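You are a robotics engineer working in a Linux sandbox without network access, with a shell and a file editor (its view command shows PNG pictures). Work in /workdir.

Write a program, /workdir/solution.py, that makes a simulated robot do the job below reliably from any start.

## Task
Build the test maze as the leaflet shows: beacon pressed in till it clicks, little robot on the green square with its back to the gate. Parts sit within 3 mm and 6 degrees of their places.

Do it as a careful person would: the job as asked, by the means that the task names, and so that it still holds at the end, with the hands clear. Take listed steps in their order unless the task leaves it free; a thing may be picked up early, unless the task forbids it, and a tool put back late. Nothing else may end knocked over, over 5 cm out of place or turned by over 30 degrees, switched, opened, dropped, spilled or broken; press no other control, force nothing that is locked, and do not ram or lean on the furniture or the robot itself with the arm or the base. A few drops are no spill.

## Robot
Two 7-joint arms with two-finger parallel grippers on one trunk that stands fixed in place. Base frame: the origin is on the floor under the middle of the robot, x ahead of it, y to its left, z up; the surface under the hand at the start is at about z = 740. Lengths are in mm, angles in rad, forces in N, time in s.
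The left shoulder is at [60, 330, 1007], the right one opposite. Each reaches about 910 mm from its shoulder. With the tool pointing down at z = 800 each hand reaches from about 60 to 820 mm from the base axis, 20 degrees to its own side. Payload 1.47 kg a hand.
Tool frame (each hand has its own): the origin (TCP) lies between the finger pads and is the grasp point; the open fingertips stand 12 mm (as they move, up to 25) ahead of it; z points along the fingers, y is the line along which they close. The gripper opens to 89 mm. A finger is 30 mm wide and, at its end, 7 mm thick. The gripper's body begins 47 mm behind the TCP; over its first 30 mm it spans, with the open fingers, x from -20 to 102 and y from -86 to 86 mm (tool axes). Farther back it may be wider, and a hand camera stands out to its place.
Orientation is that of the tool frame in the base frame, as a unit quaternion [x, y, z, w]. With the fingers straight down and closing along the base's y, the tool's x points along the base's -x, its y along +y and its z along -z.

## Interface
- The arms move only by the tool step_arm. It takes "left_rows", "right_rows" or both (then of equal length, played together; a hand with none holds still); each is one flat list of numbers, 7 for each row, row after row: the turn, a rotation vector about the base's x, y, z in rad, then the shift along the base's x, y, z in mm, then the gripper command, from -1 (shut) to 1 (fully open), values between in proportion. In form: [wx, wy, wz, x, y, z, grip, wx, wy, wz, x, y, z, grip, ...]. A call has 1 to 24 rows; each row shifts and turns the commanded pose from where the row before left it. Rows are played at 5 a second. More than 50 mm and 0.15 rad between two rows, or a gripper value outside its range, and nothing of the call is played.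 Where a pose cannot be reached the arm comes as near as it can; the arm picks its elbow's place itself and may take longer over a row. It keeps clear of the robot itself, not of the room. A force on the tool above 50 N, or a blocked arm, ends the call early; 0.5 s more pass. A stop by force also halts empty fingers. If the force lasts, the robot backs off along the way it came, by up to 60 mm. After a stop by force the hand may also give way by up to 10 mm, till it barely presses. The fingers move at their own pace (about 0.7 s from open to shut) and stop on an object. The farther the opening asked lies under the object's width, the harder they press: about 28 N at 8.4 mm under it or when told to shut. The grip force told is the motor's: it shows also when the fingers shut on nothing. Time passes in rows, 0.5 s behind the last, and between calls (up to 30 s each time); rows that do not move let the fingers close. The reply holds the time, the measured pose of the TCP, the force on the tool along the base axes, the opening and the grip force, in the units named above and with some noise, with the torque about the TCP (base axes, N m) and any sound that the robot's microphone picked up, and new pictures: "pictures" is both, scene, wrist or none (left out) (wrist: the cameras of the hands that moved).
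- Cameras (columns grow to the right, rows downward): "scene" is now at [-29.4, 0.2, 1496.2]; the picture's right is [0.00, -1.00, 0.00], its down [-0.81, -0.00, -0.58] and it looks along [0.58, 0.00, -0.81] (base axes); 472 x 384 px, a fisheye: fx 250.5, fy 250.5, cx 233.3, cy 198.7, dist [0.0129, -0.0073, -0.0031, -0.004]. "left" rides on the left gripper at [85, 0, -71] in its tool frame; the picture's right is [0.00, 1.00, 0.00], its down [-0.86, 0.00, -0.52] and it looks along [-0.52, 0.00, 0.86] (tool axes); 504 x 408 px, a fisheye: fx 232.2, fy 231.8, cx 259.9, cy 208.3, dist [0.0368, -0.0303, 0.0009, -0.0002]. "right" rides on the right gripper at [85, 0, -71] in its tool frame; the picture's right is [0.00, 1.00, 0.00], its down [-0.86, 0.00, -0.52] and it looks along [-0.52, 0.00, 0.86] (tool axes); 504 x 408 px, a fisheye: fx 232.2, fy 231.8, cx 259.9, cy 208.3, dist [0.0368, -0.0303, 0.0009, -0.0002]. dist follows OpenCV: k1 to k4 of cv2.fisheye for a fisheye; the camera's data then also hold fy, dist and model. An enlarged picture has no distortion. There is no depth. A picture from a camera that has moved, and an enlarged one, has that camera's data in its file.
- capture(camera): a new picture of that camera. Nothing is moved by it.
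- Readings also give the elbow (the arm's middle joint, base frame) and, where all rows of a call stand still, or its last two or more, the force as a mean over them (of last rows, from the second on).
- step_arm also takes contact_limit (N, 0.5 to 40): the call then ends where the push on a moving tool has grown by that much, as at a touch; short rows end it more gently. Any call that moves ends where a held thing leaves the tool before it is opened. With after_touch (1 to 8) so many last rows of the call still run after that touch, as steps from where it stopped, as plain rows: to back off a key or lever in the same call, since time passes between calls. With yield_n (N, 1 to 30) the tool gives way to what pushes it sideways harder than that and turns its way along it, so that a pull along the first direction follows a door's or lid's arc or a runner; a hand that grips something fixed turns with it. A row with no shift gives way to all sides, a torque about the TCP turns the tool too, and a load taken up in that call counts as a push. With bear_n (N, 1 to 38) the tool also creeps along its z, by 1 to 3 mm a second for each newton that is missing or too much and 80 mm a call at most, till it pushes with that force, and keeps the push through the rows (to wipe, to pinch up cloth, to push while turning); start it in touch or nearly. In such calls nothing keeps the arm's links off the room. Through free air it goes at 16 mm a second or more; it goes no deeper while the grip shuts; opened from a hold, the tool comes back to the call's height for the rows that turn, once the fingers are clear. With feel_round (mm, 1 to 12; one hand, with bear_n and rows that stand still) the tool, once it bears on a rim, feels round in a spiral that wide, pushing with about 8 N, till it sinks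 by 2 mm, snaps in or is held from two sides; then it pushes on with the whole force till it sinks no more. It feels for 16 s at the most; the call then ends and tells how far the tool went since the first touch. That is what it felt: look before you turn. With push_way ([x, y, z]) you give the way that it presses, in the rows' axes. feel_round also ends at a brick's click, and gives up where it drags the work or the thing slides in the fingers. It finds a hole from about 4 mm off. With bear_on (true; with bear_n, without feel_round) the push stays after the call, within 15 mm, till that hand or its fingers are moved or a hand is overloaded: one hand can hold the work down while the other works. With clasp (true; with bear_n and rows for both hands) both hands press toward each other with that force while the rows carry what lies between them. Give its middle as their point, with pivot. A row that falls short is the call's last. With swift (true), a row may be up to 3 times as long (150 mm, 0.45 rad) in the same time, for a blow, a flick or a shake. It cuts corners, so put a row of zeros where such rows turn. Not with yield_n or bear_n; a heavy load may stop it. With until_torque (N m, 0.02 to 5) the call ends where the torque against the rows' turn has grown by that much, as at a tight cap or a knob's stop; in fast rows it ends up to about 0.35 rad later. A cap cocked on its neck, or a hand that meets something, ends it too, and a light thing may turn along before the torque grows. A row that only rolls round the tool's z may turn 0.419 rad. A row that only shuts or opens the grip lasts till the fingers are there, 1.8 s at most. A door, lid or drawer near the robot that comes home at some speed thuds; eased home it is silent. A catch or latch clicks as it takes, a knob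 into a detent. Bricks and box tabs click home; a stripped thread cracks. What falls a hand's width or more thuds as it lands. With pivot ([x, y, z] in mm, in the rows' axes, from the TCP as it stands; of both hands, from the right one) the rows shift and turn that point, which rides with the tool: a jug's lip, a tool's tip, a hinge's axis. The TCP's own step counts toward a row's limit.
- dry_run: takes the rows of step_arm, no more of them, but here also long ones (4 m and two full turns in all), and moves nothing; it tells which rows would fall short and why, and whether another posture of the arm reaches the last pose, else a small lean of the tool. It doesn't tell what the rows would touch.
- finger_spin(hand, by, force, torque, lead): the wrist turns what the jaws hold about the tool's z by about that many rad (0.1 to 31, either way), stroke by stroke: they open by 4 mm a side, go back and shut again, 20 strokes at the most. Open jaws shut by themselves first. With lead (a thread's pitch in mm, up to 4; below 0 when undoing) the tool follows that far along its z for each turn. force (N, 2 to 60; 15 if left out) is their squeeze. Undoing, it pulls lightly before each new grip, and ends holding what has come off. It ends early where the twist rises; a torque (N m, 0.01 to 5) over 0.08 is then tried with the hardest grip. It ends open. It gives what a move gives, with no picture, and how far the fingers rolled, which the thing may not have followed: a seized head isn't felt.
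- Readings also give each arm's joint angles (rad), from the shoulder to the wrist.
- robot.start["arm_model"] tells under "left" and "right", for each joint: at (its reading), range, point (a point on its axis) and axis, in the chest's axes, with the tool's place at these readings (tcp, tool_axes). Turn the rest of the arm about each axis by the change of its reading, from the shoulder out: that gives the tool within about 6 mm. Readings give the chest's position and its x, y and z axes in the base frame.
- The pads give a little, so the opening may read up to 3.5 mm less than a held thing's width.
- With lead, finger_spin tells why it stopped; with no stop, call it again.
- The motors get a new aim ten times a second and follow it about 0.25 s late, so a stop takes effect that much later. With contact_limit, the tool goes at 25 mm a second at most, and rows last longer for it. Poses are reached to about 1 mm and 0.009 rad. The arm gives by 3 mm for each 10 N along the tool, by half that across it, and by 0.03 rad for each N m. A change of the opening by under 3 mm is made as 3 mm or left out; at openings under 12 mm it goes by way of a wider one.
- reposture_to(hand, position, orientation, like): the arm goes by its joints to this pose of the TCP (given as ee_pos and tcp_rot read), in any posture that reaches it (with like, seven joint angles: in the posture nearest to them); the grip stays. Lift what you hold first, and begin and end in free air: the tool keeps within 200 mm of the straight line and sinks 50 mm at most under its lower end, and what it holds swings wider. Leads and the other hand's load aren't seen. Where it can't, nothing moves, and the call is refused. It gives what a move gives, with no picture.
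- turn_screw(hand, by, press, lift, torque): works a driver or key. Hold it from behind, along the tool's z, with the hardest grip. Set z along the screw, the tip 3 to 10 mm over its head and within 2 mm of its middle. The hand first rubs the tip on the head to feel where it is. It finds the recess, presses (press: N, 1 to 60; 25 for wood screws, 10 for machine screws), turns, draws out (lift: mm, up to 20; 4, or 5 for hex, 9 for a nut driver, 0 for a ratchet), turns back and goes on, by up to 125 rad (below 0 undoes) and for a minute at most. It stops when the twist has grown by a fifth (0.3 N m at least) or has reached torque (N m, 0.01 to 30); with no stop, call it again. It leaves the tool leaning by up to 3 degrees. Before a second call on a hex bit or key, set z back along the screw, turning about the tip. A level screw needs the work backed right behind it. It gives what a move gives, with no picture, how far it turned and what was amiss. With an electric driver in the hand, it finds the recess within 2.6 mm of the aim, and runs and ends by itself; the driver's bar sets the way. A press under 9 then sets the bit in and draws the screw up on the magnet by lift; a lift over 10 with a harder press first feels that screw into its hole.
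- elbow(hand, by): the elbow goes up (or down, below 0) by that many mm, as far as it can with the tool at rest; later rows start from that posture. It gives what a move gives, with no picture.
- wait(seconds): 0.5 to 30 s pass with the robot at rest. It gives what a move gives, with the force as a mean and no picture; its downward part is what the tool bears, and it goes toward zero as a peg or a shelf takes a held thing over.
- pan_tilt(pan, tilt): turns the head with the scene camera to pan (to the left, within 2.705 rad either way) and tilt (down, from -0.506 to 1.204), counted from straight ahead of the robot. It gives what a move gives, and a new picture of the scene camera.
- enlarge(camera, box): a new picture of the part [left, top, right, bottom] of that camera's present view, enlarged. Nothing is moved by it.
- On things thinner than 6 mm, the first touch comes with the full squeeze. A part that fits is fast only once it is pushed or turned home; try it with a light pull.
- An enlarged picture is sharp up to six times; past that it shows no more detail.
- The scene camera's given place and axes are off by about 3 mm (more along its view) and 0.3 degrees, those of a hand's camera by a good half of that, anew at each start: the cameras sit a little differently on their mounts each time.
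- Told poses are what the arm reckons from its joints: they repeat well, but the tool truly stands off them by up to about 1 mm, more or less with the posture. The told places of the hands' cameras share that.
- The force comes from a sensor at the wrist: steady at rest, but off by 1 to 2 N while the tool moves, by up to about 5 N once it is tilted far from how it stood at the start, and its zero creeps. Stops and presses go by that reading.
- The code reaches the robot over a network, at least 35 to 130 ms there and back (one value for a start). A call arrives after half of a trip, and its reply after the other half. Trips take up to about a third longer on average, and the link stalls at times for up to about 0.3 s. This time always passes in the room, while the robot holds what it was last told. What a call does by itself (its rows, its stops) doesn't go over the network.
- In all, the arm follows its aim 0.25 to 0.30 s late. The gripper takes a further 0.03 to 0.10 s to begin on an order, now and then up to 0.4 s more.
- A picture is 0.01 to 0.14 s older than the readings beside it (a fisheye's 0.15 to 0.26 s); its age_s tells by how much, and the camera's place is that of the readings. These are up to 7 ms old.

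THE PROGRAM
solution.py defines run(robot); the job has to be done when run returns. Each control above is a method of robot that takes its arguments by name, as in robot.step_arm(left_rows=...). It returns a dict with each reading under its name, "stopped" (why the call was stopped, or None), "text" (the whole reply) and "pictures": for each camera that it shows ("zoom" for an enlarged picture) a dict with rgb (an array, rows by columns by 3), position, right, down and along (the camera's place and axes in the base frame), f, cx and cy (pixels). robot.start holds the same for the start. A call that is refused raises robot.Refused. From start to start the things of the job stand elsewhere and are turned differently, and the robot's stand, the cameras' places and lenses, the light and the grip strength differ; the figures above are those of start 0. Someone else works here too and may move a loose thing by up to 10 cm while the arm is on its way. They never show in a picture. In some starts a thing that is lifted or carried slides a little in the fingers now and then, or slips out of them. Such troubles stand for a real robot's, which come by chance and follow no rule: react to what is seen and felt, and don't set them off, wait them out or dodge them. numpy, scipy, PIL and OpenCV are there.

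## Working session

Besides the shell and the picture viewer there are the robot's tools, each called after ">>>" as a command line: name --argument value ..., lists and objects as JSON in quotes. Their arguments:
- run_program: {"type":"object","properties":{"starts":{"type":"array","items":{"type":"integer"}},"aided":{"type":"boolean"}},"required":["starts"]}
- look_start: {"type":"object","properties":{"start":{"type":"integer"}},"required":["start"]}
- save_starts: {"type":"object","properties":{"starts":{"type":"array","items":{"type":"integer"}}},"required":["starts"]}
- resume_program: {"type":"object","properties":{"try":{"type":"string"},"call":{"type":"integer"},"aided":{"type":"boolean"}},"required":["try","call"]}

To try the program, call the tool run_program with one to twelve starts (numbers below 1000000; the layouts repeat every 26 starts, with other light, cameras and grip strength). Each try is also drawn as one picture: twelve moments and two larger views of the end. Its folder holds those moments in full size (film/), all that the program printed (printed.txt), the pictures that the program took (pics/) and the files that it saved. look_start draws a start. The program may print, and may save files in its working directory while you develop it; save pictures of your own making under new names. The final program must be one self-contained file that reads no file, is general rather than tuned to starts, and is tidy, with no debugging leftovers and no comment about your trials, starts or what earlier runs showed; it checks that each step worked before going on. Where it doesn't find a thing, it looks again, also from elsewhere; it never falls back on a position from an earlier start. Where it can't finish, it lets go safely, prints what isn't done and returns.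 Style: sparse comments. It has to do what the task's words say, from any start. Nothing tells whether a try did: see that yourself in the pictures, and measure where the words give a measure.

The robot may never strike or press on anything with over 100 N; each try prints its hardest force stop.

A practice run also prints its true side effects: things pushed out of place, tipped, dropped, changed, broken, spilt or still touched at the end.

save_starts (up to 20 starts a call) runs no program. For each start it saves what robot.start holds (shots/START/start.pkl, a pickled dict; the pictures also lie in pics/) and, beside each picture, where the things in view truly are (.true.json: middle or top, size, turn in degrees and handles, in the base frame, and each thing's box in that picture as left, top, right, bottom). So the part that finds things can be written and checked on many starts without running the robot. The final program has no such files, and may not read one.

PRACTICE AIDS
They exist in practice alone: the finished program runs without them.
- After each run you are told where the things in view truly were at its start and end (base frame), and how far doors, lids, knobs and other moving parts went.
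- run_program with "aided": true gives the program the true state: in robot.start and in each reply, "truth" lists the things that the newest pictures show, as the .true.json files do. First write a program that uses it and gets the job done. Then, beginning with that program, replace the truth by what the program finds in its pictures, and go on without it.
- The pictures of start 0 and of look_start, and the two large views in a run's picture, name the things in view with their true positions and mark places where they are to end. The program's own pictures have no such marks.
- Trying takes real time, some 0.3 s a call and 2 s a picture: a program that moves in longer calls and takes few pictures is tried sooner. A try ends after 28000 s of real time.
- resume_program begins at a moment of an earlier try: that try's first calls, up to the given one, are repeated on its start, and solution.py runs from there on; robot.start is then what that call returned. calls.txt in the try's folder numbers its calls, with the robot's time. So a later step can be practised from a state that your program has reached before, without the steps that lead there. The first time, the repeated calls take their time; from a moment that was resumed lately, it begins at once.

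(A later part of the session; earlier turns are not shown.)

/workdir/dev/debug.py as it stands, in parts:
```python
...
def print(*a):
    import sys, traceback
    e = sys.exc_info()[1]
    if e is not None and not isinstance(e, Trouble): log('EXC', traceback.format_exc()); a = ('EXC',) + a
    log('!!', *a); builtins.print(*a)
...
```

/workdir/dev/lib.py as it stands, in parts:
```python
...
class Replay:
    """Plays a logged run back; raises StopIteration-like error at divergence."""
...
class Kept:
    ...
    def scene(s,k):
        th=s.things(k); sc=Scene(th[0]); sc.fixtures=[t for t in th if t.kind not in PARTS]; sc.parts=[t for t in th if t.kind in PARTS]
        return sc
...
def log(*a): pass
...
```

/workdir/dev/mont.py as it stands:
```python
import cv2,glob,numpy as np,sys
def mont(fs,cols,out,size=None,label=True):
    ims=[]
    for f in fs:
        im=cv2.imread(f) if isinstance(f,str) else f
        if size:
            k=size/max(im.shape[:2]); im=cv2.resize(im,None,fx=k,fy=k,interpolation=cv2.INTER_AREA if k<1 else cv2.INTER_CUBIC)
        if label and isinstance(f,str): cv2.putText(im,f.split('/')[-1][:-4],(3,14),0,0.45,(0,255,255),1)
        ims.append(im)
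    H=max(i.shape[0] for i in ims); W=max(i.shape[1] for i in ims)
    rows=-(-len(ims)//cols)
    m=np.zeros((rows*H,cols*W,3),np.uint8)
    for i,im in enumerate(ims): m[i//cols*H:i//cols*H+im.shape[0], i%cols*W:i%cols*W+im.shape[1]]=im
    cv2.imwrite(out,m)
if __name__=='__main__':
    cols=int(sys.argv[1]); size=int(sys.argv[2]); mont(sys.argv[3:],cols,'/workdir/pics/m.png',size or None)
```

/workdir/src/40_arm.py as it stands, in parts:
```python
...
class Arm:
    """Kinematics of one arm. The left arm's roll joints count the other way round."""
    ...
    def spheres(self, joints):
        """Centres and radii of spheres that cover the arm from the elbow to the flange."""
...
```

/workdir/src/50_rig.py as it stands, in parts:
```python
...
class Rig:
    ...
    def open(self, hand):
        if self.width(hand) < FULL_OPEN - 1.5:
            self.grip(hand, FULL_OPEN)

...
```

>>> run_program --starts '[141,142,157,167,163,165]' --aided true

```text
start 141: the program ran to its end; ended at 896 s after 547 calls; force stops 0; side effects: none; picture: runs/039_start141/film.png
truly, at the start (base frame, mm): maze post middle [569.0, 329.0, 763.0], turned 28.0 degrees; maze post middle [802.0, 150.0, 763.0], turned -149.0 degrees; maze post middle [462.0, 189.0, 763.0], turned 153.0 degrees; maze post middle [443.0, 81.0, 763.0], turned 128.0 degrees; maze post middle [795.0, 197.0, 763.0], turned 173.0 degrees; maze post middle [759.0, 115.0, 763.0], turned 65.0 degrees; maze wall middle [589.0, -325.0, 758.0], turned -23.0 degrees; maze wall middle [691.0, -315.0, 758.0], turned -139.0 degrees; maze wall middle [375.0, -202.0, 758.0], turned -99.0 degrees; maze wall middle [412.0, -451.0, 758.0], turned 6.0 degrees; maze wall middle [642.0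, -531.0, 758.0], turned 120.0 degrees; maze wall middle [876.0, -440.0, 758.0], turned -118.0 degrees; green gate middle [506.0, -319.0, 745.0], turned 32.0 degrees; little robot middle [375.0, -21.0, 766.0], turned 71.0 degrees; beacon middle [439.0, 233.0, 752.0], turned -171.0 degrees; wall holder middle [615.0, -400.0, 747.0], turned -90.0 degrees
truly, at the end (base frame, mm): maze post middle [574.0, -16.0, 768.0], turned -1.0 degrees; maze post middle [658.0, -100.0, 768.0], turned 180.0 degrees; maze post middle [574.0, -100.0, 768.0], turned 90.0 degrees; maze post middle [658.0, -184.0, 768.0], turned 90.0 degrees; maze post middle [658.0, -16.0, 768.0], turned -180.0 degrees; maze post middle [574.0, -184.0, 768.0], turned 0.0 degrees; maze wall middle [659.0, -57.0, 773.0], turned 90.0 degrees; maze wall middle [532.0, -15.0, 773.0], turned -180.0 degrees; maze wall middle [658.0, 26.0, 773.0], turned -90.0 degrees; maze wall middle [574.0, -142.0, 773.0], turned 90.0 degrees; maze wall middle [658.0, -226.0, 773.0], turned -90.0 degrees; maze wall middle [617.0, -100.0, 773.0], turned 0.0 degrees; green gate middle [402.0, 301.0, 758.0], turned -86.0 degrees; little robot middle [534.0, 26.0, 781.0], turned -90.0 degrees; beacon middle [700.0, 26.0, 782.0], turned 172.0 degrees
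The arm was stopped on its way.
The arm was stopped on its way.
The arm was stopped on its way.
The arm was stopped on its way.
The arm was stopped on its way.
The arm was stopped on its way.
The arm was stopped on its way.
The arm was stopped on its way.
The arm was stopped on its way.
Not in place: 1 x gate.
real 1095 cpu 85 calls 548 clock 896

start 142: the program ran to its end; ended at 1302 s after 782 calls; force stops 0; side effects: none; picture: runs/039_start142/film.png
truly, at the start (base frame, mm): maze post middle [778.0, 445.0, 763.0], turned 125.0 degrees; maze post middle [533.0, 557.0, 763.0], turned 26.0 degrees; maze post middle [550.0, 448.0, 763.0], turned -61.0 degrees; maze post middle [335.0, 367.0, 763.0], turned 141.0 degrees; maze post middle [345.0, 85.0, 763.0], turned 29.0 degrees; maze post middle [435.0, -25.0, 763.0], turned 92.0 degrees; maze wall middle [484.0, -157.0, 758.0], turned 157.0 degrees; maze wall middle [443.0, -253.0, 762.0], turned 22.0 degrees; maze wall middle [593.0, -183.0, 745.0], turned 174.0 degrees; maze wall middle [469.0, -319.0, 758.0], turned 179.0 degrees; maze wall middle [696.0, -161.0, 758.0], turned 35.0 degrees; maze wall middle [631.0, -347.0, 758.0], turned 73.0 degrees; green gate middle [338.0, -28.0, 758.0], turned -153.0 degrees; little robot middle [326.0, 179.0, 766.0], turned -53.0 degrees; beacon middle [644.0, 275.0, 752.0], turned 61.0 degrees; wall holder middle [615.0, -250.0, 747.0], turned -90.0 degrees
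truly, at the end (base frame, mm): maze post middle [574.0, 50.0, 768.0], turned 0.0 degrees; maze post middle [574.0, 134.0, 768.0], turned 0.0 degrees; maze post middle [658.0, 134.0, 768.0], turned -90.0 degrees; maze post middle [658.0, 50.0, 768.0], turned -90.0 degrees; maze post middle [574.0, -34.0, 768.0], turned -90.0 degrees; maze post middle [658.0, -34.0, 768.0], turned 0.0 degrees; maze wall middle [659.0, 176.0, 773.0], turned -90.0 degrees; maze wall middle [659.0, 92.0, 773.0], turned 90.0 degrees; maze wall middle [617.0, 51.0, 773.0], turned 180.0 degrees; maze wall middle [574.0, 8.0, 773.0], turned -90.0 degrees; maze wall middle [532.0, 134.0, 773.0], turned 0.0 degrees; maze wall middle [658.0, -76.0, 773.0], turned -90.0 degrees; green gate middle [490.0, 176.0, 773.0], turned 90.0 degrees; little robot middle [533.0, 177.0, 781.0], turned -90.0 degrees; beacon middle [700.0, 176.0, 781.0], turned 139.0 degrees
The wall slipped out.
The wall slipped out.
The wall slipped out.
The wall slipped out.
real 1664 cpu 161 calls 783 clock 1302

start 157: the program ran to its end; ended at 972 s after 594 calls; force stops 0; side effects: none; picture: runs/039_start157/film.png
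truly, at the start (base frame, mm): maze post middle [748.0, 246.0, 763.0], turned 142.0 degrees; maze post middle [675.0, 217.0, 763.0], turned 169.0 degrees; maze post middle [642.0, 451.0, 763.0], turned 90.0 degrees; maze post middle [447.0, 315.0, 763.0], turned -40.0 degrees; maze post middle [555.0, 427.0, 763.0], turned 101.0 degrees; maze post middle [600.0, 421.0, 763.0], turned 86.0 degrees; maze wall middle [418.0, 63.0, 758.0], turned -100.0 degrees; maze wall middle [367.0, -252.0, 758.0], turned -115.0 degrees; maze wall middle [552.0, -223.0, 758.0], turned 159.0 degrees; maze wall middle [721.0, -432.0, 758.0], turned 73.0 degrees; maze wall middle [895.0, -265.0, 758.0], turned -113.0 degrees; maze wall middle [748.0, -223.0, 762.0], turned 74.0 degrees; green gate middle [534.0, -372.0, 745.0], turned -175.0 degrees; little robot middle [401.0, 368.0, 766.0], turned -82.0 degrees; beacon middle [557.0, 203.0, 752.0], turned 88.0 degrees; wall holder middle [615.0, -300.0, 747.0], turned -90.0 degrees
truly, at the end (base frame, mm): maze post middle [574.0, -84.0, 768.0], turned 90.0 degrees; maze post middle [658.0, -84.0, 768.0], turned -180.0 degrees; maze post middle [574.0, 84.0, 768.0], turned 90.0 degrees; maze post middle [658.0, 0.0, 768.0], turned 90.0 degrees; maze post middle [658.0, 84.0, 768.0], turned 90.0 degrees; maze post middle [574.0, 0.0, 768.0], turned 90.0 degrees; maze wall middle [659.0, 126.0, 773.0], turned -90.0 degrees; maze wall middle [616.0, 0.0, 773.0], turned -1.0 degrees; maze wall middle [659.0, 43.0, 773.0], turned -90.0 degrees; maze wall middle [658.0, -126.0, 773.0], turned 90.0 degrees; maze wall middle [574.0, -42.0, 773.0], turned -90.0 degrees; maze wall middle [532.0, 84.0, 773.0], turned 0.0 degrees; green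 gate middle [490.0, 126.0, 773.0], turned 90.0 degrees; little robot middle [533.0, 126.0, 781.0], turned -90.0 degrees; beacon middle [700.0, 126.0, 781.0], turned -169.0 degrees
The wall does not go in.
real 1261 cpu 84 calls 595 clock 972

start 167: the program ran to its end; ended at 932 s after 567 calls; force stops 0; side effects: none; picture: runs/039_start167/film.png
truly, at the start (base frame, mm): maze post middle [569.0, 329.0, 763.0], turned 27.0 degrees; maze post middle [802.0, 150.0, 763.0], turned -149.0 degrees; maze post middle [462.0, 189.0, 763.0], turned 153.0 degrees; maze post middle [443.0, 81.0, 763.0], turned 128.0 degrees; maze post middle [795.0, 196.0, 763.0], turned 173.0 degrees; maze post middle [759.0, 115.0, 763.0], turned 65.0 degrees; maze wall middle [589.0, -325.0, 758.0], turned -23.0 degrees; maze wall middle [691.0, -315.0, 758.0], turned -139.0 degrees; maze wall middle [374.0, -202.0, 758.0], turned -99.0 degrees; maze wall middle [411.0, -451.0, 758.0], turned 6.0 degrees; maze wall middle [642.0, -531.0, 758.0], turned 120.0 degrees; maze wall middle [876.0, -440.0, 758.0], turned -118.0 degrees; green gate middle [506.0, -320.0, 745.0], turned 32.0 degrees; little robot middle [375.0, -21.0, 766.0], turned 71.0 degrees; beacon middle [439.0, 233.0, 752.0], turned -171.0 degrees; post holder middle [600.0, 200.0, 748.0], turned -90.0 degrees
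truly, at the end (base frame, mm): maze post middle [574.0, -16.0, 768.0], turned 0.0 degrees; maze post middle [658.0, -100.0, 768.0], turned 180.0 degrees; maze post middle [574.0, -100.0, 768.0], turned 90.0 degrees; maze post middle [658.0, -184.0, 768.0], turned 90.0 degrees; maze post middle [658.0, -16.0, 768.0], turned -180.0 degrees; maze post middle [574.0, -184.0, 768.0], turned 0.0 degrees; maze wall middle [659.0, -58.0, 773.0], turned 90.0 degrees; maze wall middle [533.0, -15.0, 773.0], turned -180.0 degrees; maze wall middle [658.0, 26.0, 773.0], turned -90.0 degrees; maze wall middle [575.0, -142.0, 773.0], turned 90.0 degrees; maze wall middle [658.0, -227.0, 773.0], turned -90.0 degrees; maze wall middle [617.0, -100.0, 773.0], turned 0.0 degrees; green gate middle [490.0, 26.0, 773.0], turned -90.0 degrees; little robot middle [534.0, 26.0, 781.0], turned -90.0 degrees; beacon middle [700.0, 26.0, 781.0], turned -123.0 degrees
real 1221 cpu 111 calls 568 clock 932

start 163: the program ran to its end; ended at 981 s after 590 calls; force stops 0; side effects: none; picture: runs/039_start163/film.png
truly, at the start (base frame, mm): maze post middle [553.0, 448.0, 763.0], turned 9.0 degrees; maze post middle [702.0, 546.0, 763.0], turned -108.0 degrees; maze post middle [701.0, 268.0, 763.0], turned -66.0 degrees; maze post middle [740.0, 467.0, 763.0], turned -23.0 degrees; maze post middle [640.0, 457.0, 763.0], turned 139.0 degrees; maze post middle [781.0, -52.0, 763.0], turned 88.0 degrees; maze wall middle [470.0, -317.0, 745.0], turned 170.0 degrees; maze wall middle [414.0, 65.0, 758.0], turned 26.0 degrees; maze wall middle [835.0, -159.0, 758.0], turned -95.0 degrees; maze wall middle [396.0, -124.0, 758.0], turned -45.0 degrees; maze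 wall middle [898.0, -238.0, 758.0], turned -114.0 degrees; maze wall middle [568.0, -380.0, 758.0], turned -70.0 degrees; green gate middle [616.0, -175.0, 765.0], turned -83.0 degrees; little robot middle [790.0, 406.0, 766.0], turned 173.0 degrees; beacon middle [377.0, 257.0, 752.0], turned 92.0 degrees; wall holder middle [615.0, -250.0, 747.0], turned -90.0 degrees
truly, at the end (base frame, mm): maze post middle [658.0, 50.0, 768.0], turned 0.0 degrees; maze post middle [574.0, 134.0, 768.0], turned -90.0 degrees; maze post middle [574.0, -34.0, 768.0], turned 0.0 degrees; maze post middle [658.0, 134.0, 768.0], turned 0.0 degrees; maze post middle [574.0, 50.0, 768.0], turned 90.0 degrees; maze wall middle [658.0, -76.0, 773.0], turned -90.0 degrees; maze wall middle [658.0, 176.0, 773.0], turned -90.0 degrees; maze wall middle [617.0, 50.0, 773.0], turned -180.0 degrees; maze wall middle [532.0, 134.0, 773.0], turned 0.0 degrees; maze wall middle [575.0, 8.0, 773.0], turned 90.0 degrees; maze wall middle [659.0, 93.0, 773.0], turned 90.0 degrees; green gate middle [490.0, 176.0, 773.0], turned -90.0 degrees; little robot middle [533.0, 176.0, 781.0], turned -90.0 degrees; beacon middle [700.0, 176.0, 781.0], turned -121.0 degrees
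real 1190 cpu 86 calls 591 clock 981

start 165: the program ran to its end; ended at 914 s after 584 calls; force stops 0; side effects: none; picture: runs/039_start165/film.png
truly, at the start (base frame, mm): maze post middle [376.0, 324.0, 763.0], turned 68.0 degrees; maze post middle [396.0, 21.0, 763.0], turned -17.0 degrees; maze post middle [407.0, 170.0, 763.0], turned 24.0 degrees; maze post middle [769.0, 302.0, 763.0], turned -112.0 degrees; maze post middle [471.0, 317.0, 763.0], turned 159.0 degrees; maze post middle [532.0, 347.0, 763.0], turned 18.0 degrees; maze wall middle [336.0, -390.0, 758.0], turned 155.0 degrees; maze wall middle [414.0, -199.0, 758.0], turned -79.0 degrees; maze wall middle [527.0, -429.0, 758.0], turned -137.0 degrees; maze wall middle [770.0, -254.0, 758.0], turned -173.0 degrees; maze wall middle [647.0, -457.0, 758.0], turned -17.0 degrees; maze wall middle [885.0, -303.0, 758.0], turned -112.0 degrees; green gate middle [440.0, -351.0, 758.0], turned 112.0 degrees; little robot middle [389.0, 252.0, 766.0], turned 176.0 degrees; beacon middle [578.0, 151.0, 752.0], turned -102.0 degrees; post holder middle [600.0, 250.0, 748.0], turned -90.0 degrees
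truly, at the end (base frame, mm): maze post middle [658.0, 34.0, 768.0], turned 180.0 degrees; maze post middle [658.0, -134.0, 768.0], turned -179.0 degrees; maze post middle [574.0, -134.0, 768.0], turned 0.0 degrees; maze post middle [658.0, -50.0, 768.0], turned -90.0 degrees; maze post middle [574.0, -50.0, 768.0], turned -180.0 degrees; maze post middle [574.0, 34.0, 768.0], turned 0.0 degrees; maze wall middle [617.0, -50.0, 773.0], turned 0.0 degrees; maze wall middle [658.0, 76.0, 773.0], turned 89.0 degrees; maze wall middle [575.0, -92.0, 773.0], turned -90.0 degrees; maze wall middle [532.0, 34.0, 773.0], turned 0.0 degrees; maze wall middle [659.0, -176.0, 773.0], turned 90.0 degrees; maze wall middle [658.0, -8.0, 773.0], turned -90.0 degrees; green gate middle [490.0, 76.0, 773.0], turned -90.0 degrees; little robot middle [533.0, 76.0, 781.0], turned -90.0 degrees; beacon middle [700.0, 76.0, 781.0], turned -142.0 degrees
The arm refuses the way.
real 1221 cpu 84 calls 585 clock 914
```

```bash
cd /workdir && tail -70 runs/039_start141/debug.txt | cut -c1-220; tail -32 runs/039_start141/calls.txt | cut -c1-220
```

```text
!! The arm was stopped on its way.
      >> the left forearm leant on something, up to 46 N
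      >> hardest press of base, trunk or arm so far: 41 N
      >> stops so far: 5
      >> stopped in row 3 (left hand): the arm was blocked; the commanded pose is now the measured one
  carried stopped in row 3 (left hand): the arm was blocked; the commanded pose is now the measured one 135.61662990750375 [-1.43  0.65  1.27 -0.02  0.22 -0.14  0.99]
!! The arm was stopped on its way.
      >> the left forearm leant on something, up to 37 N
      >> hardest press of base, trunk or arm so far: 41 N
      >> stops so far: 6
      >> stopped in row 3 (left hand): the arm was blocked; the commanded pose is now the measured one
  carried stopped in row 3 (left hand): the arm was blocked; the commanded pose is now the measured one 201.52798766184475 [-1.35  0.25  1.32  0.54  0.27 -0.31  1.15]
!! The arm was stopped on its way.
      >> the left forearm leant on something, up to 48 N
      >> hardest press of base, trunk or arm so far: 45 N
      >> stops so far: 7
      >> stopped in row 3 (left hand): the arm was blocked (forearm on something outside); the commanded pose is now the measured one
  carried stopped in row 3 (left hand): the arm was blocked (forearm on something outside); the commanded pose is now the measured one 203.58405920073136 [-1.34  0.26  1.28  0.53  0.32 -0.29  1.23]
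!! The arm was stopped on its way.
      >> the left forearm leant on something, up to 34 N
      >> hardest press of base, trunk or arm so far: 45 N
      >> stops so far: 8
      >> stopped in row 3 (left hand): the arm was blocked; the commanded pose is now the measured one
  carried stopped in row 3 (left hand): the arm was blocked; the commanded pose is now the measured one 133.26521397685792 [-1.43  0.65  1.25 -0.04  0.23 -0.11  1.05]
!! The arm was stopped on its way.
      >> the left forearm leant on something, up to 45 N
      >> hardest press of base, trunk or arm so far: 45 N
      >> stops so far: 9
      >> stopped in row 3 (left hand): the arm was blocked; the commanded pose is now the measured one
  carried stopped in row 3 (left hand): the arm was blocked; the commanded pose is now the measured one 190.45350713926933 [-1.34  0.26  1.35  0.49  0.17 -0.26  1.11]
!! The arm was stopped on its way.
      >> the left forearm leant on something, up to 38 N
      >> hardest press of base, trunk or arm so far: 45 N
      >> stops so far: 9
  carried None 1.7786603520411337 [-1.29  0.45  1.41 -0.03 -0.49  0.11  0.44]
   [k162 inspect c533]
  fits [(0.8, 0.7), (1.5, 0.62), (1.6, 0.62), (1.5, 0.62), (1.4, 0.61), (1.6, 0.61)]
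  load [-0.17  0.04  0.15] [-0.1  -0.77  0.06] 0.70
   [k163 load c534]
      >> hardest press of base, trunk or arm so far: 45 N
      >> stops so far: 9
      >> hardest press of base, trunk or arm so far: 45 N
      >> stops so far: 9
      >> hardest press of base, trunk or arm so far: 45 N
      >> stops so far: 9
  descend False [ 1.95  2.03 -0.23]
  fits [(0.4, 0.81), (9.9, 0.56), (10.0, 0.55), (0.7, 0.73), (0.8, 0.73), (0.8, 0.73)]
  load [-0.08  0.04 -0.02] [ 0.03 -0.41  0.02] 0.81
   [k164 load c538]
      >> hardest press of base, trunk or arm so far: 45 N
      >> stops so far: 9
      >> hardest press of base, trunk or arm so far: 45 N
      >> stops so far: 9
      >> hardest press of base, trunk or arm so far: 45 N
      >> stops so far: 9
  descend True [0.79 0.98 5.6 ]
      >> hardest press of base, trunk or arm so far: 45 N
      >> stops so far: 9
  release 5.0 84.0
      >> hardest press of base, trunk or arm so far: 45 N
      >> stops so far: 9
      >> hardest press of base, trunk or arm so far: 45 N
      >> stops so far: 9
   [k166 inspect c545]
      >> hardest press of base, trunk or arm so far: 45 N
      >> stops so far: 9
      >> hardest press of base, trunk or arm so far: 45 N
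      >> stops so far: 9
!! Not in place: 1 x gate.
!! real 1095 cpu 85 calls 548 clock 896
516 860.7 s step_arm
517 860.8 s dry_run
518 861.8 s step_arm
519 861.9 s dry_run
520 862.9 s step_arm
521 863.0 s dry_run
522 864.0 s step_arm
523 864.2 s dry_run
524 865.2 s step_arm
525 865.4 s dry_run
526 866.3 s step_arm
527 866.5 s dry_run
528 867.5 s step_arm
529 867.6 s dry_run
530 868.7 s step_arm
531 869.0 s dry_run
532 873.0 s step_arm
533 873.1 s enlarge
534 873.5 s enlarge
535 874.6 s step_arm
536 879.0 s step_arm
537 879.9 s step_arm
538 880.0 s enlarge
539 881.1 s step_arm
540 883.7 s step_arm
541 885.0 s step_arm
542 886.4 s step_arm
543 889.7 s step_arm
544 890.9 s step_arm
545 891.0 s enlarge
546 893.5 s reposture_to
547 895.6 s reposture_to
```

```bash
cd /workdir && cat src/50_rig.py src/40_arm.py
```

```text
# ---------------------------------------------------------------- the robot

def camera_pose(picture):
    axes = np.array([picture['right'], picture['down'], picture['along']], float).T
    return frame(picture['position'], Rotation.from_matrix(axes).as_matrix())


def finger_outline(width):
    """The edges of the open fingers that the hand's camera sees against the background."""
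    tip, half = fingertip(width), width / 2 + 0.45
    extents = [(span(15), (s * half, s * (half + 7.3)), (tip - PAD_LENGTH, tip)) for s in (-1, 1)]
    shape = Shape([block(*extent, DARK) for extent in extents], extents, spacing=1.0)
    x, y, z = shape.edges[:, 0], abs(shape.edges[:, 1]) - half, shape.edges[:, 2] - tip
    inner = (y < 0.1) & (((x < -14.9) & (abs(z + 18) < 15)) | ((z > -0.1) & (abs(x) < 11)))
    shape.edges = shape.edges[inner | ((y > 7.2) & (x > 14.9) & (abs(z + 8) < 5))]
    return shape


class Rig:
    """The robot's latest readings, its cameras and its plain motions."""

    def __init__(self, robot):
        self.robot, self.now = robot, dict(robot.start)
        self.arms = {hand: Arm(hand, robot.start) for hand in HANDS}
        self.lenses = dict(robot.start['pictures'])
        self.mounts = {hand: inverse(self.tool(hand)) @ camera_pose(self.lenses[hand]) for hand in HANDS}
        self.gains = {camera: np.ones(3, np.float32) for camera in self.lenses}
        self.openings = {hand: self.width(hand) for hand in HANDS}
        self.aims = {hand: self.tool(hand) for hand in HANDS}
        self.clicks = 0

    def call(self, control, **arguments):
        reply = getattr(self.robot, control)(**arguments)
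        self.now.update(reply)
        self.clicks += any(sound in str(reply.get('heard')) for sound in ('snap', 'click'))
        return reply

    def tool(self, hand):
        return frame(self.now[hand + '_ee_pos'], Rotation.from_quat(self.now[hand + '_tcp_rot']).as_matrix())

    def joints(self, hand):
        return np.array(self.now[hand + '_joint angles'], float)

    def width(self, hand):
        return float(self.now[hand + '_width'])

    def force(self, hand):
        return np.array(self.now[hand + '_wrist_force'], float)

    def aim_head(self, pan, tilt):
        self.lenses['scene'] = self.call('pan_tilt', pan=pan, tilt=tilt)['pictures']['scene']

    def camera(self, name):
        return self.tool(name) @ self.mounts[name] if name in HANDS else camera_pose(self.lenses[name])

    def look(self, camera, points):
        """An enlarged picture that holds as many of the points as the camera can see."""
        lens = self.lenses[camera]
        rays = unit(apply(inverse(self.camera(camera)), points))
        middle = unit(rays.mean(0))
        aside = rays - np.outer(rays @ middle, middle)
        rays = middle + unit(aside) * np.tan(np.minimum(np.arccos((rays @ middle).clip(-1, 1)), 0.7))[:, None]
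        p = np.clip(rays[:, :2] / np.maximum(rays[:, 2:], 0.01), (-1.8, -1.1), (1.8, 1.1))
        angle = np.arctan(norm(p))
        uv = unit(p) * (angle * np.polyval([*lens['dist'][::-1], 1], angle ** 2) * lens['f'])[:, None]
        uv += (lens['cx'], lens['cy'])
        size = np.array(lens['rgb'].shape[1::-1])
        low = np.clip(uv.min(0) - 3, 0, size - 40)
        high = np.clip(uv.max(0) + 3, low + 40, size)
        picture = self.call('enlarge', camera=camera, box=[int(v) for v in (*low, *high)])['pictures']['zoom']
        view = View(picture['rgb'] * (self.gains[camera] / np.float32(255)),
                    self.camera(camera), picture['f'], (picture['cx'], picture['cy']))
        view.hand = [Hand(self.tool(camera), self.width(camera))] if camera in HANDS else []
        return view

    def calibrate(self, hand):
        """Finds where a hand's camera truly sits, from the open fingers. Says whether they showed well."""
        tool, shape = self.tool(hand), finger_outline(self.width(hand))
        views = [self.look(hand, apply(tool, s.points + 5 * unit(s.points - s.points.mean(0)))) for s in shape.solids]
        for view in views:
            view.image, view.hand = np.sqrt(view.image), []
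        matcher = Matcher(views, tool[:3, 3], 200, 0.5).choose(shape, 200, tool)
        camera = self.camera(hand)
        tries = np.array([matcher.climb(shape, tool, (2, 2, 4, 0, 0, 0), 7, 400, camera[:3, :3]) for _ in range(3)])
        seen, share = refine(shape, tries[matcher.rate(tries)[0].argmax()], views, [], tool,
                             (2, 2, 4, 0.17, 0.17, 0.17), camera[:3, :3], camera[:3, 3], reach=1.0)
        if share > 0.75:
            self.mounts[hand] = inverse(seen) @ camera
        return share > 0.75

    def rows(self, hand, moves):
        grip = np.clip(2 * self.openings[hand] / FULL_OPEN - 1, -1, 1)
        return {hand + '_rows': np.c_[moves, np.full(len(moves), grip)].ravel().tolist()}

    def play(self, hand, moves, **options):
        """Plays rows of turn and shift, and keeps track of the commanded pose. Gives why it was stopped, if it was."""
        # Rows count in tenths of a millimetre.
        moves = np.c_[moves[:, :3], np.diff(np.cumsum(moves[:, 3:], 0).round(1), axis=0, prepend=0)]
        for some in np.split(moves, range(24, len(moves), 24)):
            stopped = self.call('step_arm', **self.rows(hand, some), **options)['stopped']
            aim, tool = self.aims[hand], self.tool(hand)
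            for move in some:
                aim = nudged(aim, np.roll(move, 3), aim[:3, 3])
            lost = stopped or 'bear_n' in options or apart(aim, tool) > (45 if 'contact_limit' in options else 4)
            self.aims[hand] = tool if lost else aim
            if lost:
                return stopped
        return None

    def rest(self, hand, rows=1, **options):
        return self.play(hand, np.zeros((rows, 6)), **options)

    def glide(self, hand, *poses, pace=40.0, **options):
        """Moves straight from pose to pose, by at most `pace` mm a row, with a short rest at each."""
        moves, turn_pace = [], np.clip(pace / 150, 0.04, 0.12)
        for start, end in zip((self.aims[hand], *poses), poses):
            move = np.hstack(difference(end, start)[::-1])
            count = int(max(1, np.ceil(norm(move[3:]) / pace), np.ceil(norm(move[:3]) / turn_pace)))
            moves += [move / count] * count + [np.zeros(6)]
        return self.play(hand, np.array(moves), **options)

    def shift(self, hand, vector, **options):
        return self.glide(hand, shifted(self.aims[hand], vector), **options)

    def ease(self, hand):
        """Takes off what push is left after a touch."""
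        if apart(self.aims[hand], self.tool(hand)) > 1.5:
            self.glide(hand, self.tool(hand), pace=4)

    def can_trace(self, hand, poses):
        moves = np.hstack(difference(poses[1:], poses[:-1])[::-1])
        return 'every row is in reach' in self.robot.dry_run(**self.rows(hand, moves))['text']

    def trace(self, hand, poses, pace):
        """Moves a hand through poses, easing in and out."""
        poses = np.vstack([self.aims[hand][None], poses[1:]])
        shifts, twists = difference(poses[1:], poses[:-1])
        marks = np.r_[0, np.cumsum(np.maximum(norm(shifts) / pace, norm(twists) / 0.11) + 1e-6)]
        paces = np.r_[0.3, 0.7, np.ones(int(marks[-1])), 0.7, 0.3]
        places = np.interp(np.r_[0, np.cumsum(paces)] / paces.sum() * marks[-1], marks, np.arange(len(marks)))
        legs = np.minimum(places.astype(int), len(shifts) - 1)
        shares = (places - legs)[:, None]
        poses = frame(poses[legs, :3, 3] + shares * shifts[legs], rotation(shares * twists[legs]) @ poses[legs, :3, :3])
        poses = np.vstack([poses, poses[-1:]])
        return self.play(hand, np.hstack(difference(poses[1:], poses[:-1])[::-1]))

    def grip(self, hand, opening):
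        self.openings[hand] = min(opening, FULL_OPEN)
        self.rest(hand, 3)

    def open(self, hand):
        if self.width(hand) < FULL_OPEN - 1.5:
            self.grip(hand, FULL_OPEN)

    def reposture(self, hand, joints):
        pose = self.arms[hand].tool(joints)
        stopped = self.call('reposture_to', hand=hand, position=pose[:3, 3].tolist(), like=joints.tolist(),
                            orientation=Rotation.from_matrix(pose[:3, :3]).as_quat().tolist())['stopped']
        self.aims[hand] = self.tool(hand) if stopped else pose
        return stopped
# ---------------------------------------------------------------- the arm and the hand

UPPER, FORE, WRIST = np.array([52.5, 0, 293]), np.array([-77.5, 0, 342.5]), np.array([-76, 0, 246.8])
FULL_OPEN = 89.0


def spin(axis, angles):
    c, s = np.cos(angles), np.sin(angles)
    R = np.zeros(np.shape(angles) + (3, 3))
    i, j = (axis + 1) % 3, (axis + 2) % 3
    R[..., axis, axis], R[..., i, i], R[..., j, j], R[..., j, i], R[..., i, j] = 1, c, c, s, -s
    return R


class Arm:
    """Kinematics of one arm. The left arm's roll joints count the other way round."""

    def __init__(self, hand, start):
        model = start['arm_model'][hand]
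        self.side = 1 if hand == 'left' else -1
        self.signs = np.array([-self.side, 1] * 3 + [-self.side])
        self.shoulder = np.array(model['point'][0]) + start['chest position']
        self.low, self.high = np.array(model['range']).T

    def chain(self, joints):
        """The tool's pose, and each joint's axis and a point on it."""
        q = joints * self.signs
        R, p = np.eye(3), np.broadcast_to(self.shoulder, q.shape[:-1] + (3,))
        axes, points = [], []
        for i, link in enumerate((None, None, UPPER, FORE, None, WRIST, None)):
            axis = 1 if i % 2 else 2
            R = R @ spin(axis, q[..., i])
            axes.append(R[..., axis] * self.signs[i])
            points.append(p)
            if link is not None:
                p = p + R @ link
        return frame(p, R @ spin(2, np.pi)), np.stack(axes, -2), np.stack(points, -2)

    def tool(self, joints):
        return self.chain(joints)[0]

    def margin(self, joints):
        """How far a posture is from the joints' limits, from stretched and from folded."""
        limits = np.minimum(joints - self.low, self.high - joints).min(-1)
        return np.minimum(limits, np.minimum(joints[..., 3] - 0.42, 2.95 - joints[..., 3]))

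    def postures(self, tools):
        """The best posture for each tool pose and its cost, which is infinite out of reach."""
        q7 = np.linspace(-2.85, 2.85, 77)
        R6 = tools[:, None, :3, :3] @ spin(2, -np.pi - q7)
        reach = tools[:, None, :3, 3] - R6 @ WRIST - self.shoulder
        length, pivot = norm(reach), R6[..., 1]
        cosine = (length ** 2 - UPPER @ UPPER - FORE @ FORE) / (2 * norm(UPPER) * norm(FORE))
        q4 = np.arccos(np.clip(cosine, -1, 1)) + np.arctan2(UPPER[0], UPPER[2]) - np.arctan2(FORE[0], FORE[2])
        local = spin(1, -q4) @ UPPER + FORE
        flat = reach - (reach * pivot).sum(-1, keepdims=True) * pivot
        share = local[..., 2] / norm(flat)
        possible = (abs(cosine) < 1) & (abs(share) < 1)
        rest = np.sqrt(np.maximum(1 - share ** 2, 0))
        options, costs = [], []
        for swing in (-1, 1):
            forearm = unit(flat) * share[..., None] + swing * rest[..., None] * np.cross(pivot, unit(flat))
            across = unit((reach - local[..., 2:] * forearm) * np.sign(local[..., :1]))
            R4 = np.stack([across, np.cross(forearm, across), forearm], -1)
            R3, wrist = R4 @ spin(1, -q4), np.swapaxes(R4, -1, -2) @ R6
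            q5 = np.arctan2(-wrist[..., 0, 1], wrist[..., 1, 1])
            q6 = np.arctan2(-wrist[..., 2, 0], wrist[..., 2, 2])
            elbow = R3 @ UPPER
            for flip in (-1, 1):
                q = np.stack([np.arctan2(flip * R3[..., 1, 2], flip * R3[..., 0, 2]),
                              flip * np.arccos(np.clip(R3[..., 2, 2], -1, 1)),
                              np.arctan2(flip * R3[..., 2, 1], -flip * R3[..., 2, 0]),
                              q4, q5, q6, np.broadcast_to(q7, q4.shape)], -1) * self.signs
                margin = self.margin(q)
                cost = (0.12 * q[..., 0] ** 2 + 0.25 * q[..., 2] ** 2 + 0.12 * q[..., 4] ** 2 + 0.03 * q[..., 6] ** 2
                        + 3 * ramp(margin, 0.55, 0.15) ** 2 + 0.8 * ramp(q6, 0.35, -0.3)
                        + 2 * ramp(elbow[..., 2], 150, -100))
                options.append(q)
                costs.append(np.where(possible & (margin > 0.15) & (elbow[..., 2] > -50), cost, np.inf))
        options, costs = np.concatenate(options, 1), np.concatenate(costs, 1)
        best, rows = costs.argmin(1), np.arange(len(tools))
        return options[rows, best], costs[rows, best]

    def follow(self, joints, tools, steps=8):
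        """Where the joints go when the tool moves straight to other poses; and whether it gets there."""
        start = self.tool(joints)
        shift, spin_by = difference(tools, start)
        fine = np.ones(len(joints), bool)
        for share in np.r_[np.arange(1, steps + 1) / steps, 1, 1]:
            aim = frame(start[:, :3, 3] + share * shift, rotation(share * spin_by) @ start[:, :3, :3])
            tool, axes, points = self.chain(joints)
            J = np.concatenate([np.cross(axes, tool[:, None, :3, 3] - points) / 300, axes], -1)
            offset, twist = difference(aim, tool)
            error = np.concatenate([offset / 300, twist], -1)[..., None]
            change = (J @ np.linalg.solve(np.swapaxes(J, 1, 2) @ J + 1e-4 * np.eye(6), error))[..., 0]
            joints = joints + np.clip(change, -0.3, 0.3)
            fine &= self.margin(joints) > 0.1
        return joints, fine & (norm(difference(tools, self.tool(joints))[0]) < 0.5)

    def spheres(self, joints):
        """Centres and radii of spheres that cover the arm from the elbow to the flange."""
        tool, _, points = self.chain(joints)
        elbow, wrist = points[..., 3, :], points[..., 4, :]
        flange = [tool[..., :3, 3] - back * tool[..., :3, 2] for back in (185, 225, 260)]
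        centres = [elbow + share * (wrist - elbow) for share in (0, 0.25, 0.5, 0.75, 1)] + flange
        centres.append((wrist + flange[-1]) / 2)
        return np.stack(centres, -2), np.array([75, 90, 80, 75, 70, 48, 50, 52, 60])


def fingertip(width):
    """How far the fingertips stand ahead of the grasp point."""
    return np.sqrt(55 ** 2 - (width / 2 - 9) ** 2) - 30.04


PAD_LENGTH, PAD_HALF = 38.0, 15.5
HAND_BODY = [(span(23), span(52), (-85, -46)), (span(32), span(52), (-125, -85)), (span(38), span(48), (-170, -125)),
             ((-58, -33), span(18), (-126, -84)), ((72, 103), span(23), (-102, -60)), ((30, 80), span(16), (-130, -84))]


def hand_boxes(width, gap=0.0):
    """Boxes that cover the hand while each finger goes from a width out by a gap; the first two are the pads."""
    near, far = width / 2, min(width / 2 + gap, FULL_OPEN / 2)
    front, back = fingertip(2 * near), fingertip(2 * far)
    finger = [(span(PAD_HALF), (near, far + 7), (back - PAD_LENGTH, front)),
              (span(9), (near + 7, far + 13.5), (back - 42, front - 7.5)),
              (span(15.5), (near + 2, far + 20), (back - 58, front - 38)),
              (span(7.5), (near + 12, far + 33), (back - 75, front - 50)),
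              (span(7.5), (near + 25, max(far + 42, 62)), (back - 100, front - 64))]
    return boxes_of(*[(x, np.multiply(ys, s), z) for x, ys, z in finger for s in (-1, 1)], *HAND_BODY)


class Hand:
    """The parts of the hand that hide things from its camera."""
    kind = 'hand'

    def __init__(self, pose, width):
        self.pose, self.shape = pose, self
        self.boxes, self.halves = (part[:11] for part in hand_boxes(width))
        self.middle = pose[:3, 3]

    @property
    def solids(self):
        extents = self.boxes[:, :3, 3, None] + self.halves[..., None] * (-1, 1)
        return [block(*extent, PLAIN) for extent in extents]
```

```bash
cd /workdir && grep -n 'MOVE green\|MOVE gate' runs/039_start141/debug.txt; awk '/MOVE gate/{c++} c>=1' runs/039_start141/debug.txt | grep -v 'hardest\|stops so far' | head -60 | cut -c1-200; cat > dev/y7.py <<'EOF'
exec(open('/workdir/dev/lib.py').read())
R=Replay('/workdir/runs/039_start141'); arm=Arm('left',R.start)
K=Kept('039_start141'); sc=K.scene(161 if len(sys.argv)<2 else int(sys.argv[1]))
for i in range(495,536):
    n,kw,r=R.log[i]
    if n in('step_arm','reposture_to') and not isinstance(r,str):
        q=np.array(r['left_joint angles']); c,rad=arm.spheres(q)
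        print(i,n,np.array(r['left_ee_pos']).round(),q,'elbow',np.array(r['left_elbow']).round(),'wrist',c[4].round(),'low',(c[:,2]-rad-740).round()[:5],r['stopped'] and 'STOP')
EOF
python3 dev/y7.py
```

```text
442:MOVE gate at [506, -320, 744] 90 [('right', 36, 0, 5.8), ('left', 74, 0, 6.5), ('left', 10, 0, 4.9)] 770.7
462:MOVE gate at [350, 0, 744] 90 [('left', 74, 0, 6.4), ('left', 10, 0, 4.9)] 820.9
MOVE gate at [506, -320, 744] 90 [('right', 36, 0, 5.8), ('left', 74, 0, 6.5), ('left', 10, 0, 4.9)] 770.7
   [k148 inspect c477]
  seen [0.34 0.36 0.11] [ 0.01  0.   -0.98] 0.85
  descend False [-0.66  0.25 -0.01]
   [k150 inspect c480]
  seen [-0.06  0.52  0.68] [-0.02  0.03 -0.14] 0.86
  descend False [ 0.47 -0.17 -0.08]
  grip 36.0 [ 0.2 -0.3  0.2]
  by joints
   [k152 inspect c488]
  fits [(0.7, 0.76), (1.5, 0.69), (1.7, 0.71), (1.4, 0.68), (1.6, 0.7), (1.5, 0.69)]
  load [ 0.25 -0.13  0.38] [-0.07 -0.31 -0.07] 0.76
   [k153 load c489]
  descend False [ 0.03 -0.18 -0.28]
  fits [(0.2, 0.6), (1.2, 0.51), (1.6, 0.5), (0.8, 0.51), (1.1, 0.51), (1.0, 0.52)]
  load [0.08 0.1  0.11] [-0.02  0.03  0.02] 0.60
   [k154 load c492]
  descend True [0.03 0.28 5.52]
  release 5.0 45.9
   [k156 inspect c498]
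MOVE gate at [350, 0, 744] 90 [('left', 74, 0, 6.4), ('left', 10, 0, 4.9)] 820.9
   [k158 inspect c504]
  seen [ 0.57 -0.55 -0.41] [-0.02 -0.01 -0.12] 0.91
  descend False [ 0.02  0.55 -0.48]
   [k160 inspect c507]
  seen [ 0.71 -0.43 -0.14] [ 0.05  0.01 -0.07] 0.85
  descend False [ 0.09  0.07 -0.48]
  grip 74.1 [-0.7  0.2  0.4]
      >> the left forearm leant on something, up to 16 N
      >> stopped in row 10 (left hand): the arm was blocked (forearm on something outside); the commanded pose is now the measured one
  carried stopped in row 10 (left hand): the arm was blocked (forearm on something outside); the commanded pose is now the measured one 208.90567712332376 [-1.33  0.25  1.29  0.6   0.35 -0.37  1.12]
!! The arm was stopped on its way.
      >> the left forearm leant on something, up to 37 N
      >> stopped in row 3 (left hand): the arm was blocked; the commanded pose is now the measured one
  carried stopped in row 3 (left hand): the arm was blocked; the commanded pose is now the measured one 212.11261837381574 [-1.41  0.25  1.34  0.58  0.37 -0.35  1.27]
!! The arm was stopped on its way.
      >> the left forearm leant on something, up to 38 N
      >> stopped in row 3 (left hand): the arm was blocked (forearm on something outside); the commanded pose is now the measured one
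  carried stopped in row 3 (left hand): the arm was blocked (forearm on something outside); the commanded pose is now the measured one 204.50495110265192 [-1.34  0.25  1.32  0.57  0.29 -0.34  1.1 ]
!! The arm was stopped on its way.
      >> the left forearm leant on something, up to 45 N
      >> stopped in row 3 (left hand): the arm was blocked (forearm on something outside); the commanded pose is now the measured one
  carried stopped in row 3 (left hand): the arm was blocked (forearm on something outside); the commanded pose is now the measured one 211.25557879405727 [-1.4   0.26  1.3   0.55  0.41 -0.32  1.34]
!! The arm was stopped on its way.
      >> the left forearm leant on something, up to 46 N
      >> stopped in row 3 (left hand): the arm was blocked; the commanded pose is now the measured one
  carried stopped in row 3 (left hand): the arm was blocked; the commanded pose is now the measured one 135.61662990750375 [-1.43  0.65  1.27 -0.02  0.22 -0.14  0.99]
!! The arm was stopped on its way.
      >> the left forearm leant on something, up to 37 N
      >> stopped in row 3 (left hand): the arm was blocked; the commanded pose is now the measured one
  carried stopped in row 3 (left hand): the arm was blocked; the commanded pose is now the measured one 201.52798766184475 [-1.35  0.25  1.32  0.54  0.27 -0.31  1.15]
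!! The arm was stopped on its way.
      >> the left forearm leant on something, up to 48 N
      >> stopped in row 3 (left hand): the arm was blocked (forearm on something outside); the commanded pose is now the measured one
  carried stopped in row 3 (left hand): the arm was blocked (forearm on something outside); the commanded pose is now the measured one 203.58405920073136 [-1.34  0.26  1.28  0.53  0.32 -0.29  1.23]
!! The arm was stopped on its way.
      >> the left forearm leant on something, up to 34 N
      >> stopped in row 3 (left hand): the arm was blocked; the commanded pose is now the measured one
  carried stopped in row 3 (left hand): the arm was blocked; the commanded pose is now the measured one 133.26521397685792 [-1.43  0.65  1.25 -0.04  0.23 -0.11  1.05]
!! The arm was stopped on its way.
495 step_arm [ 230.  480. 1120.] [-0.02 -0.92 -0.35  2.25 -0.28  1.77 -1.86] elbow [-144.  344. 1224.] wrist [ 156.  458. 1367.] low [409. 429. 475. 516. 557.] None
496 step_arm [ 230.  480. 1120.] [-0.02 -0.92 -0.35  2.25 -0.28  1.77 -1.86] elbow [-144.  344. 1224.] wrist [ 156.  458. 1367.] low [409. 429. 475. 516. 557.] None
497 step_arm [ 230.  480. 1120.] [-0.02 -0.92 -0.35  2.25 -0.28  1.77 -1.86] elbow [-144.  344. 1224.] wrist [ 156.  458. 1367.] low [409. 429. 475. 516. 557.] None
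499 reposture_to [ 230.  479. 1120.] [-0.02 -0.92 -0.35  2.25 -0.28  1.77 -1.86] elbow [-143.  344. 1224.] wrist [ 156.  458. 1367.] low [409. 429. 475. 516. 557.] None
500 reposture_to [ 230.  479. 1120.] [-0.02 -0.92 -0.35  2.25 -0.28  1.77 -1.86] elbow [-144.  344. 1224.] wrist [ 156.  458. 1367.] low [409. 429. 475. 516. 557.] None
501 reposture_to [407.   4. 900.] [-0.66  0.5   1.06  2.23  0.9   0.98  0.22] elbow [ 217.  394. 1252.] wrist [ 438.  215. 1047.] low [437. 370. 329. 283. 237.] None
502 reposture_to [347.   8. 863.] [-1.04  0.82  1.53  2.64  2.79  0.31  2.44] elbow [ 214.  491. 1205.] wrist [ 320.  212. 1019.] low [390. 328. 292. 251. 209.] None
503 step_arm [347.   8. 863.] [-1.04  0.82  1.53  2.64  2.79  0.31  2.44] elbow [ 214.  491. 1205.] wrist [ 320.  212. 1019.] low [390. 328. 292. 251. 209.] None
505 step_arm [347.   8. 863.] [-1.04  0.82  1.53  2.64  2.79  0.31  2.44] elbow [ 214.  490. 1205.] wrist [ 320.  211. 1019.] low [390. 328. 292. 250. 209.] None
506 step_arm [348.   8. 786.] [-0.81  0.91  1.18  2.61  2.63  0.48  2.4 ] elbow [ 264.  472. 1170.] wrist [323. 214. 940.] low [355. 283. 235. 183. 130.] None
508 step_arm [348.   8. 786.] [-0.81  0.91  1.18  2.61  2.63  0.48  2.4 ] elbow [ 264.  472. 1171.] wrist [323. 214. 941.] low [356. 283. 236. 183. 131.] None
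509 step_arm [348.   8. 761.] [-0.74  0.96  1.07  2.58  2.59  0.53  2.37] elbow [ 280.  468. 1153.] wrist [324. 214. 915.] low [338. 264. 214. 159. 105.] None
510 step_arm [348.   8. 761.] [-0.74  0.96  1.08  2.58  2.6   0.52  2.37] elbow [ 279.  466. 1156.] wrist [324. 213. 916.] low [341. 266. 216. 161. 106.] None
511 step_arm [347.   8. 859.] [-1.03  0.82  1.51  2.64  2.78  0.32  2.44] elbow [ 217.  489. 1204.] wrist [ 320.  212. 1015.] low [389. 327. 290. 247. 205.] None
513 step_arm [442. 189. 908.] [-1.63  0.74  1.46  2.57  0.92  0.79  1.55] elbow [  99.  534. 1220.] wrist [ 357.  406. 1018.] low [405. 339. 299. 254. 208.] None
514 step_arm [474. 251. 902.] [-1.46  0.76  1.29  2.22  0.39  1.07  1.2 ] elbow [ 134.  534. 1210.] wrist [ 435.  463. 1044.] low [395. 339. 307. 271. 234.] STOP
516 step_arm [473. 251. 902.] [-1.45  0.76  1.29  2.21  0.37  1.09  1.19] elbow [ 136.  534. 1209.] wrist [ 438.  464. 1045.] low [394. 338. 307. 271. 235.] STOP
518 step_arm [473. 253. 900.] [-1.44  0.76  1.28  2.2   0.35  1.1   1.19] elbow [ 139.  534. 1209.] wrist [ 441.  465. 1045.] low [394. 338. 307. 271. 235.] STOP
520 step_arm [472. 253. 900.] [-1.43  0.76  1.27  2.19  0.34  1.11  1.18] elbow [ 140.  534. 1208.] wrist [ 443.  465. 1045.] low [393. 338. 307. 271. 235.] STOP
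522 step_arm [471. 254. 898.] [-1.42  0.76  1.27  2.18  0.32  1.12  1.17] elbow [ 142.  534. 1208.] wrist [ 445.  465. 1045.] low [393. 337. 307. 271. 235.] STOP
524 step_arm [471. 255. 897.] [-1.4   0.77  1.26  2.17  0.31  1.13  1.16] elbow [ 145.  534. 1207.] wrist [ 449.  465. 1045.] low [392. 336. 306. 270. 235.] STOP
526 step_arm [471. 256. 896.] [-1.39  0.77  1.25  2.15  0.29  1.15  1.15] elbow [ 147.  533. 1206.] wrist [ 452.  465. 1046.] low [391. 336. 306. 271. 236.] STOP
528 step_arm [471. 257. 895.] [-1.38  0.77  1.25  2.14  0.28  1.16  1.14] elbow [ 149.  533. 1205.] wrist [ 455.  466. 1047.] low [391. 336. 306. 271. 237.] STOP
530 step_arm [473. 261. 893.] [-1.36  0.78  1.23  2.11  0.25  1.19  1.12] elbow [ 155.  533. 1204.] wrist [ 462.  468. 1047.] low [388. 334. 305. 271. 237.] STOP
532 step_arm [418. 302. 862.] [-1.24  0.58  1.41  2.16 -0.44  1.37  0.53] elbow [ 163.  471. 1248.] wrist [ 461.  343. 1113.] low [433. 384. 361. 332. 303.] None
535 step_arm [418. 302. 862.] [-1.26  0.57  1.42  2.17 -0.44  1.36  0.52] elbow [ 160.  471. 1249.] wrist [ 458.  343. 1114.] low [434. 385. 361. 332. 304.] None
```

View /workdir/runs/039_start141/film.png

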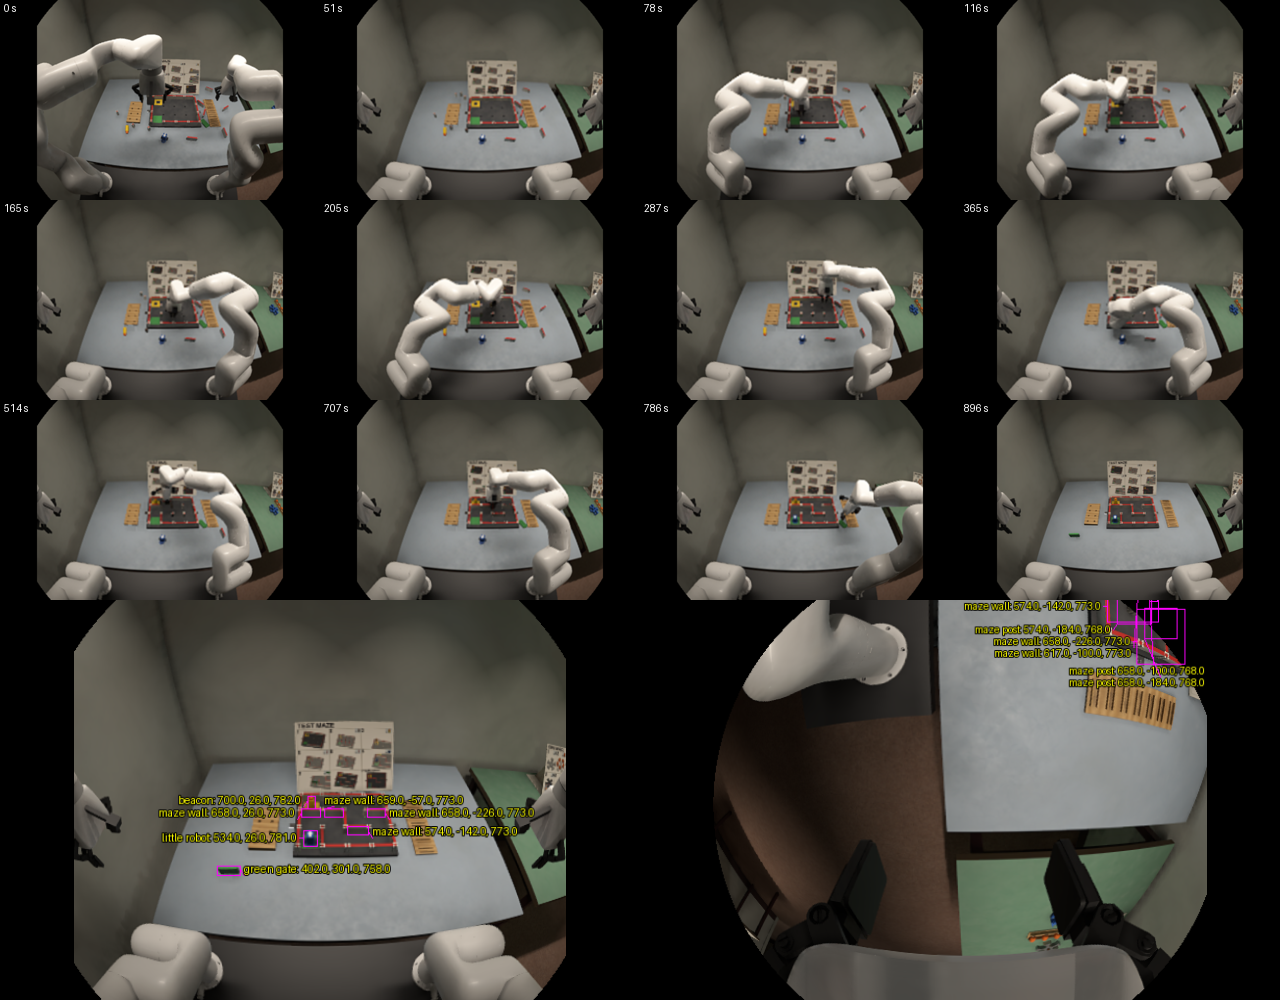

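```bash
cd /workdir && grep -l 'leant\|hardest press\|blocked' runs/*/debug.txt | while read f; do echo $f $(grep -m1 'leant\|blocked' $f | cut -c1-120); done; python3 dev/mont.py 5 380 $(for i in 0 1 2 3 4 5 6 7 8 9 10 11 12; do echo shots/$i/pics/000_scene.png; done)
```

```text
runs/039_start141/debug.txt >> the left forearm leant on something, up to 16 N
```

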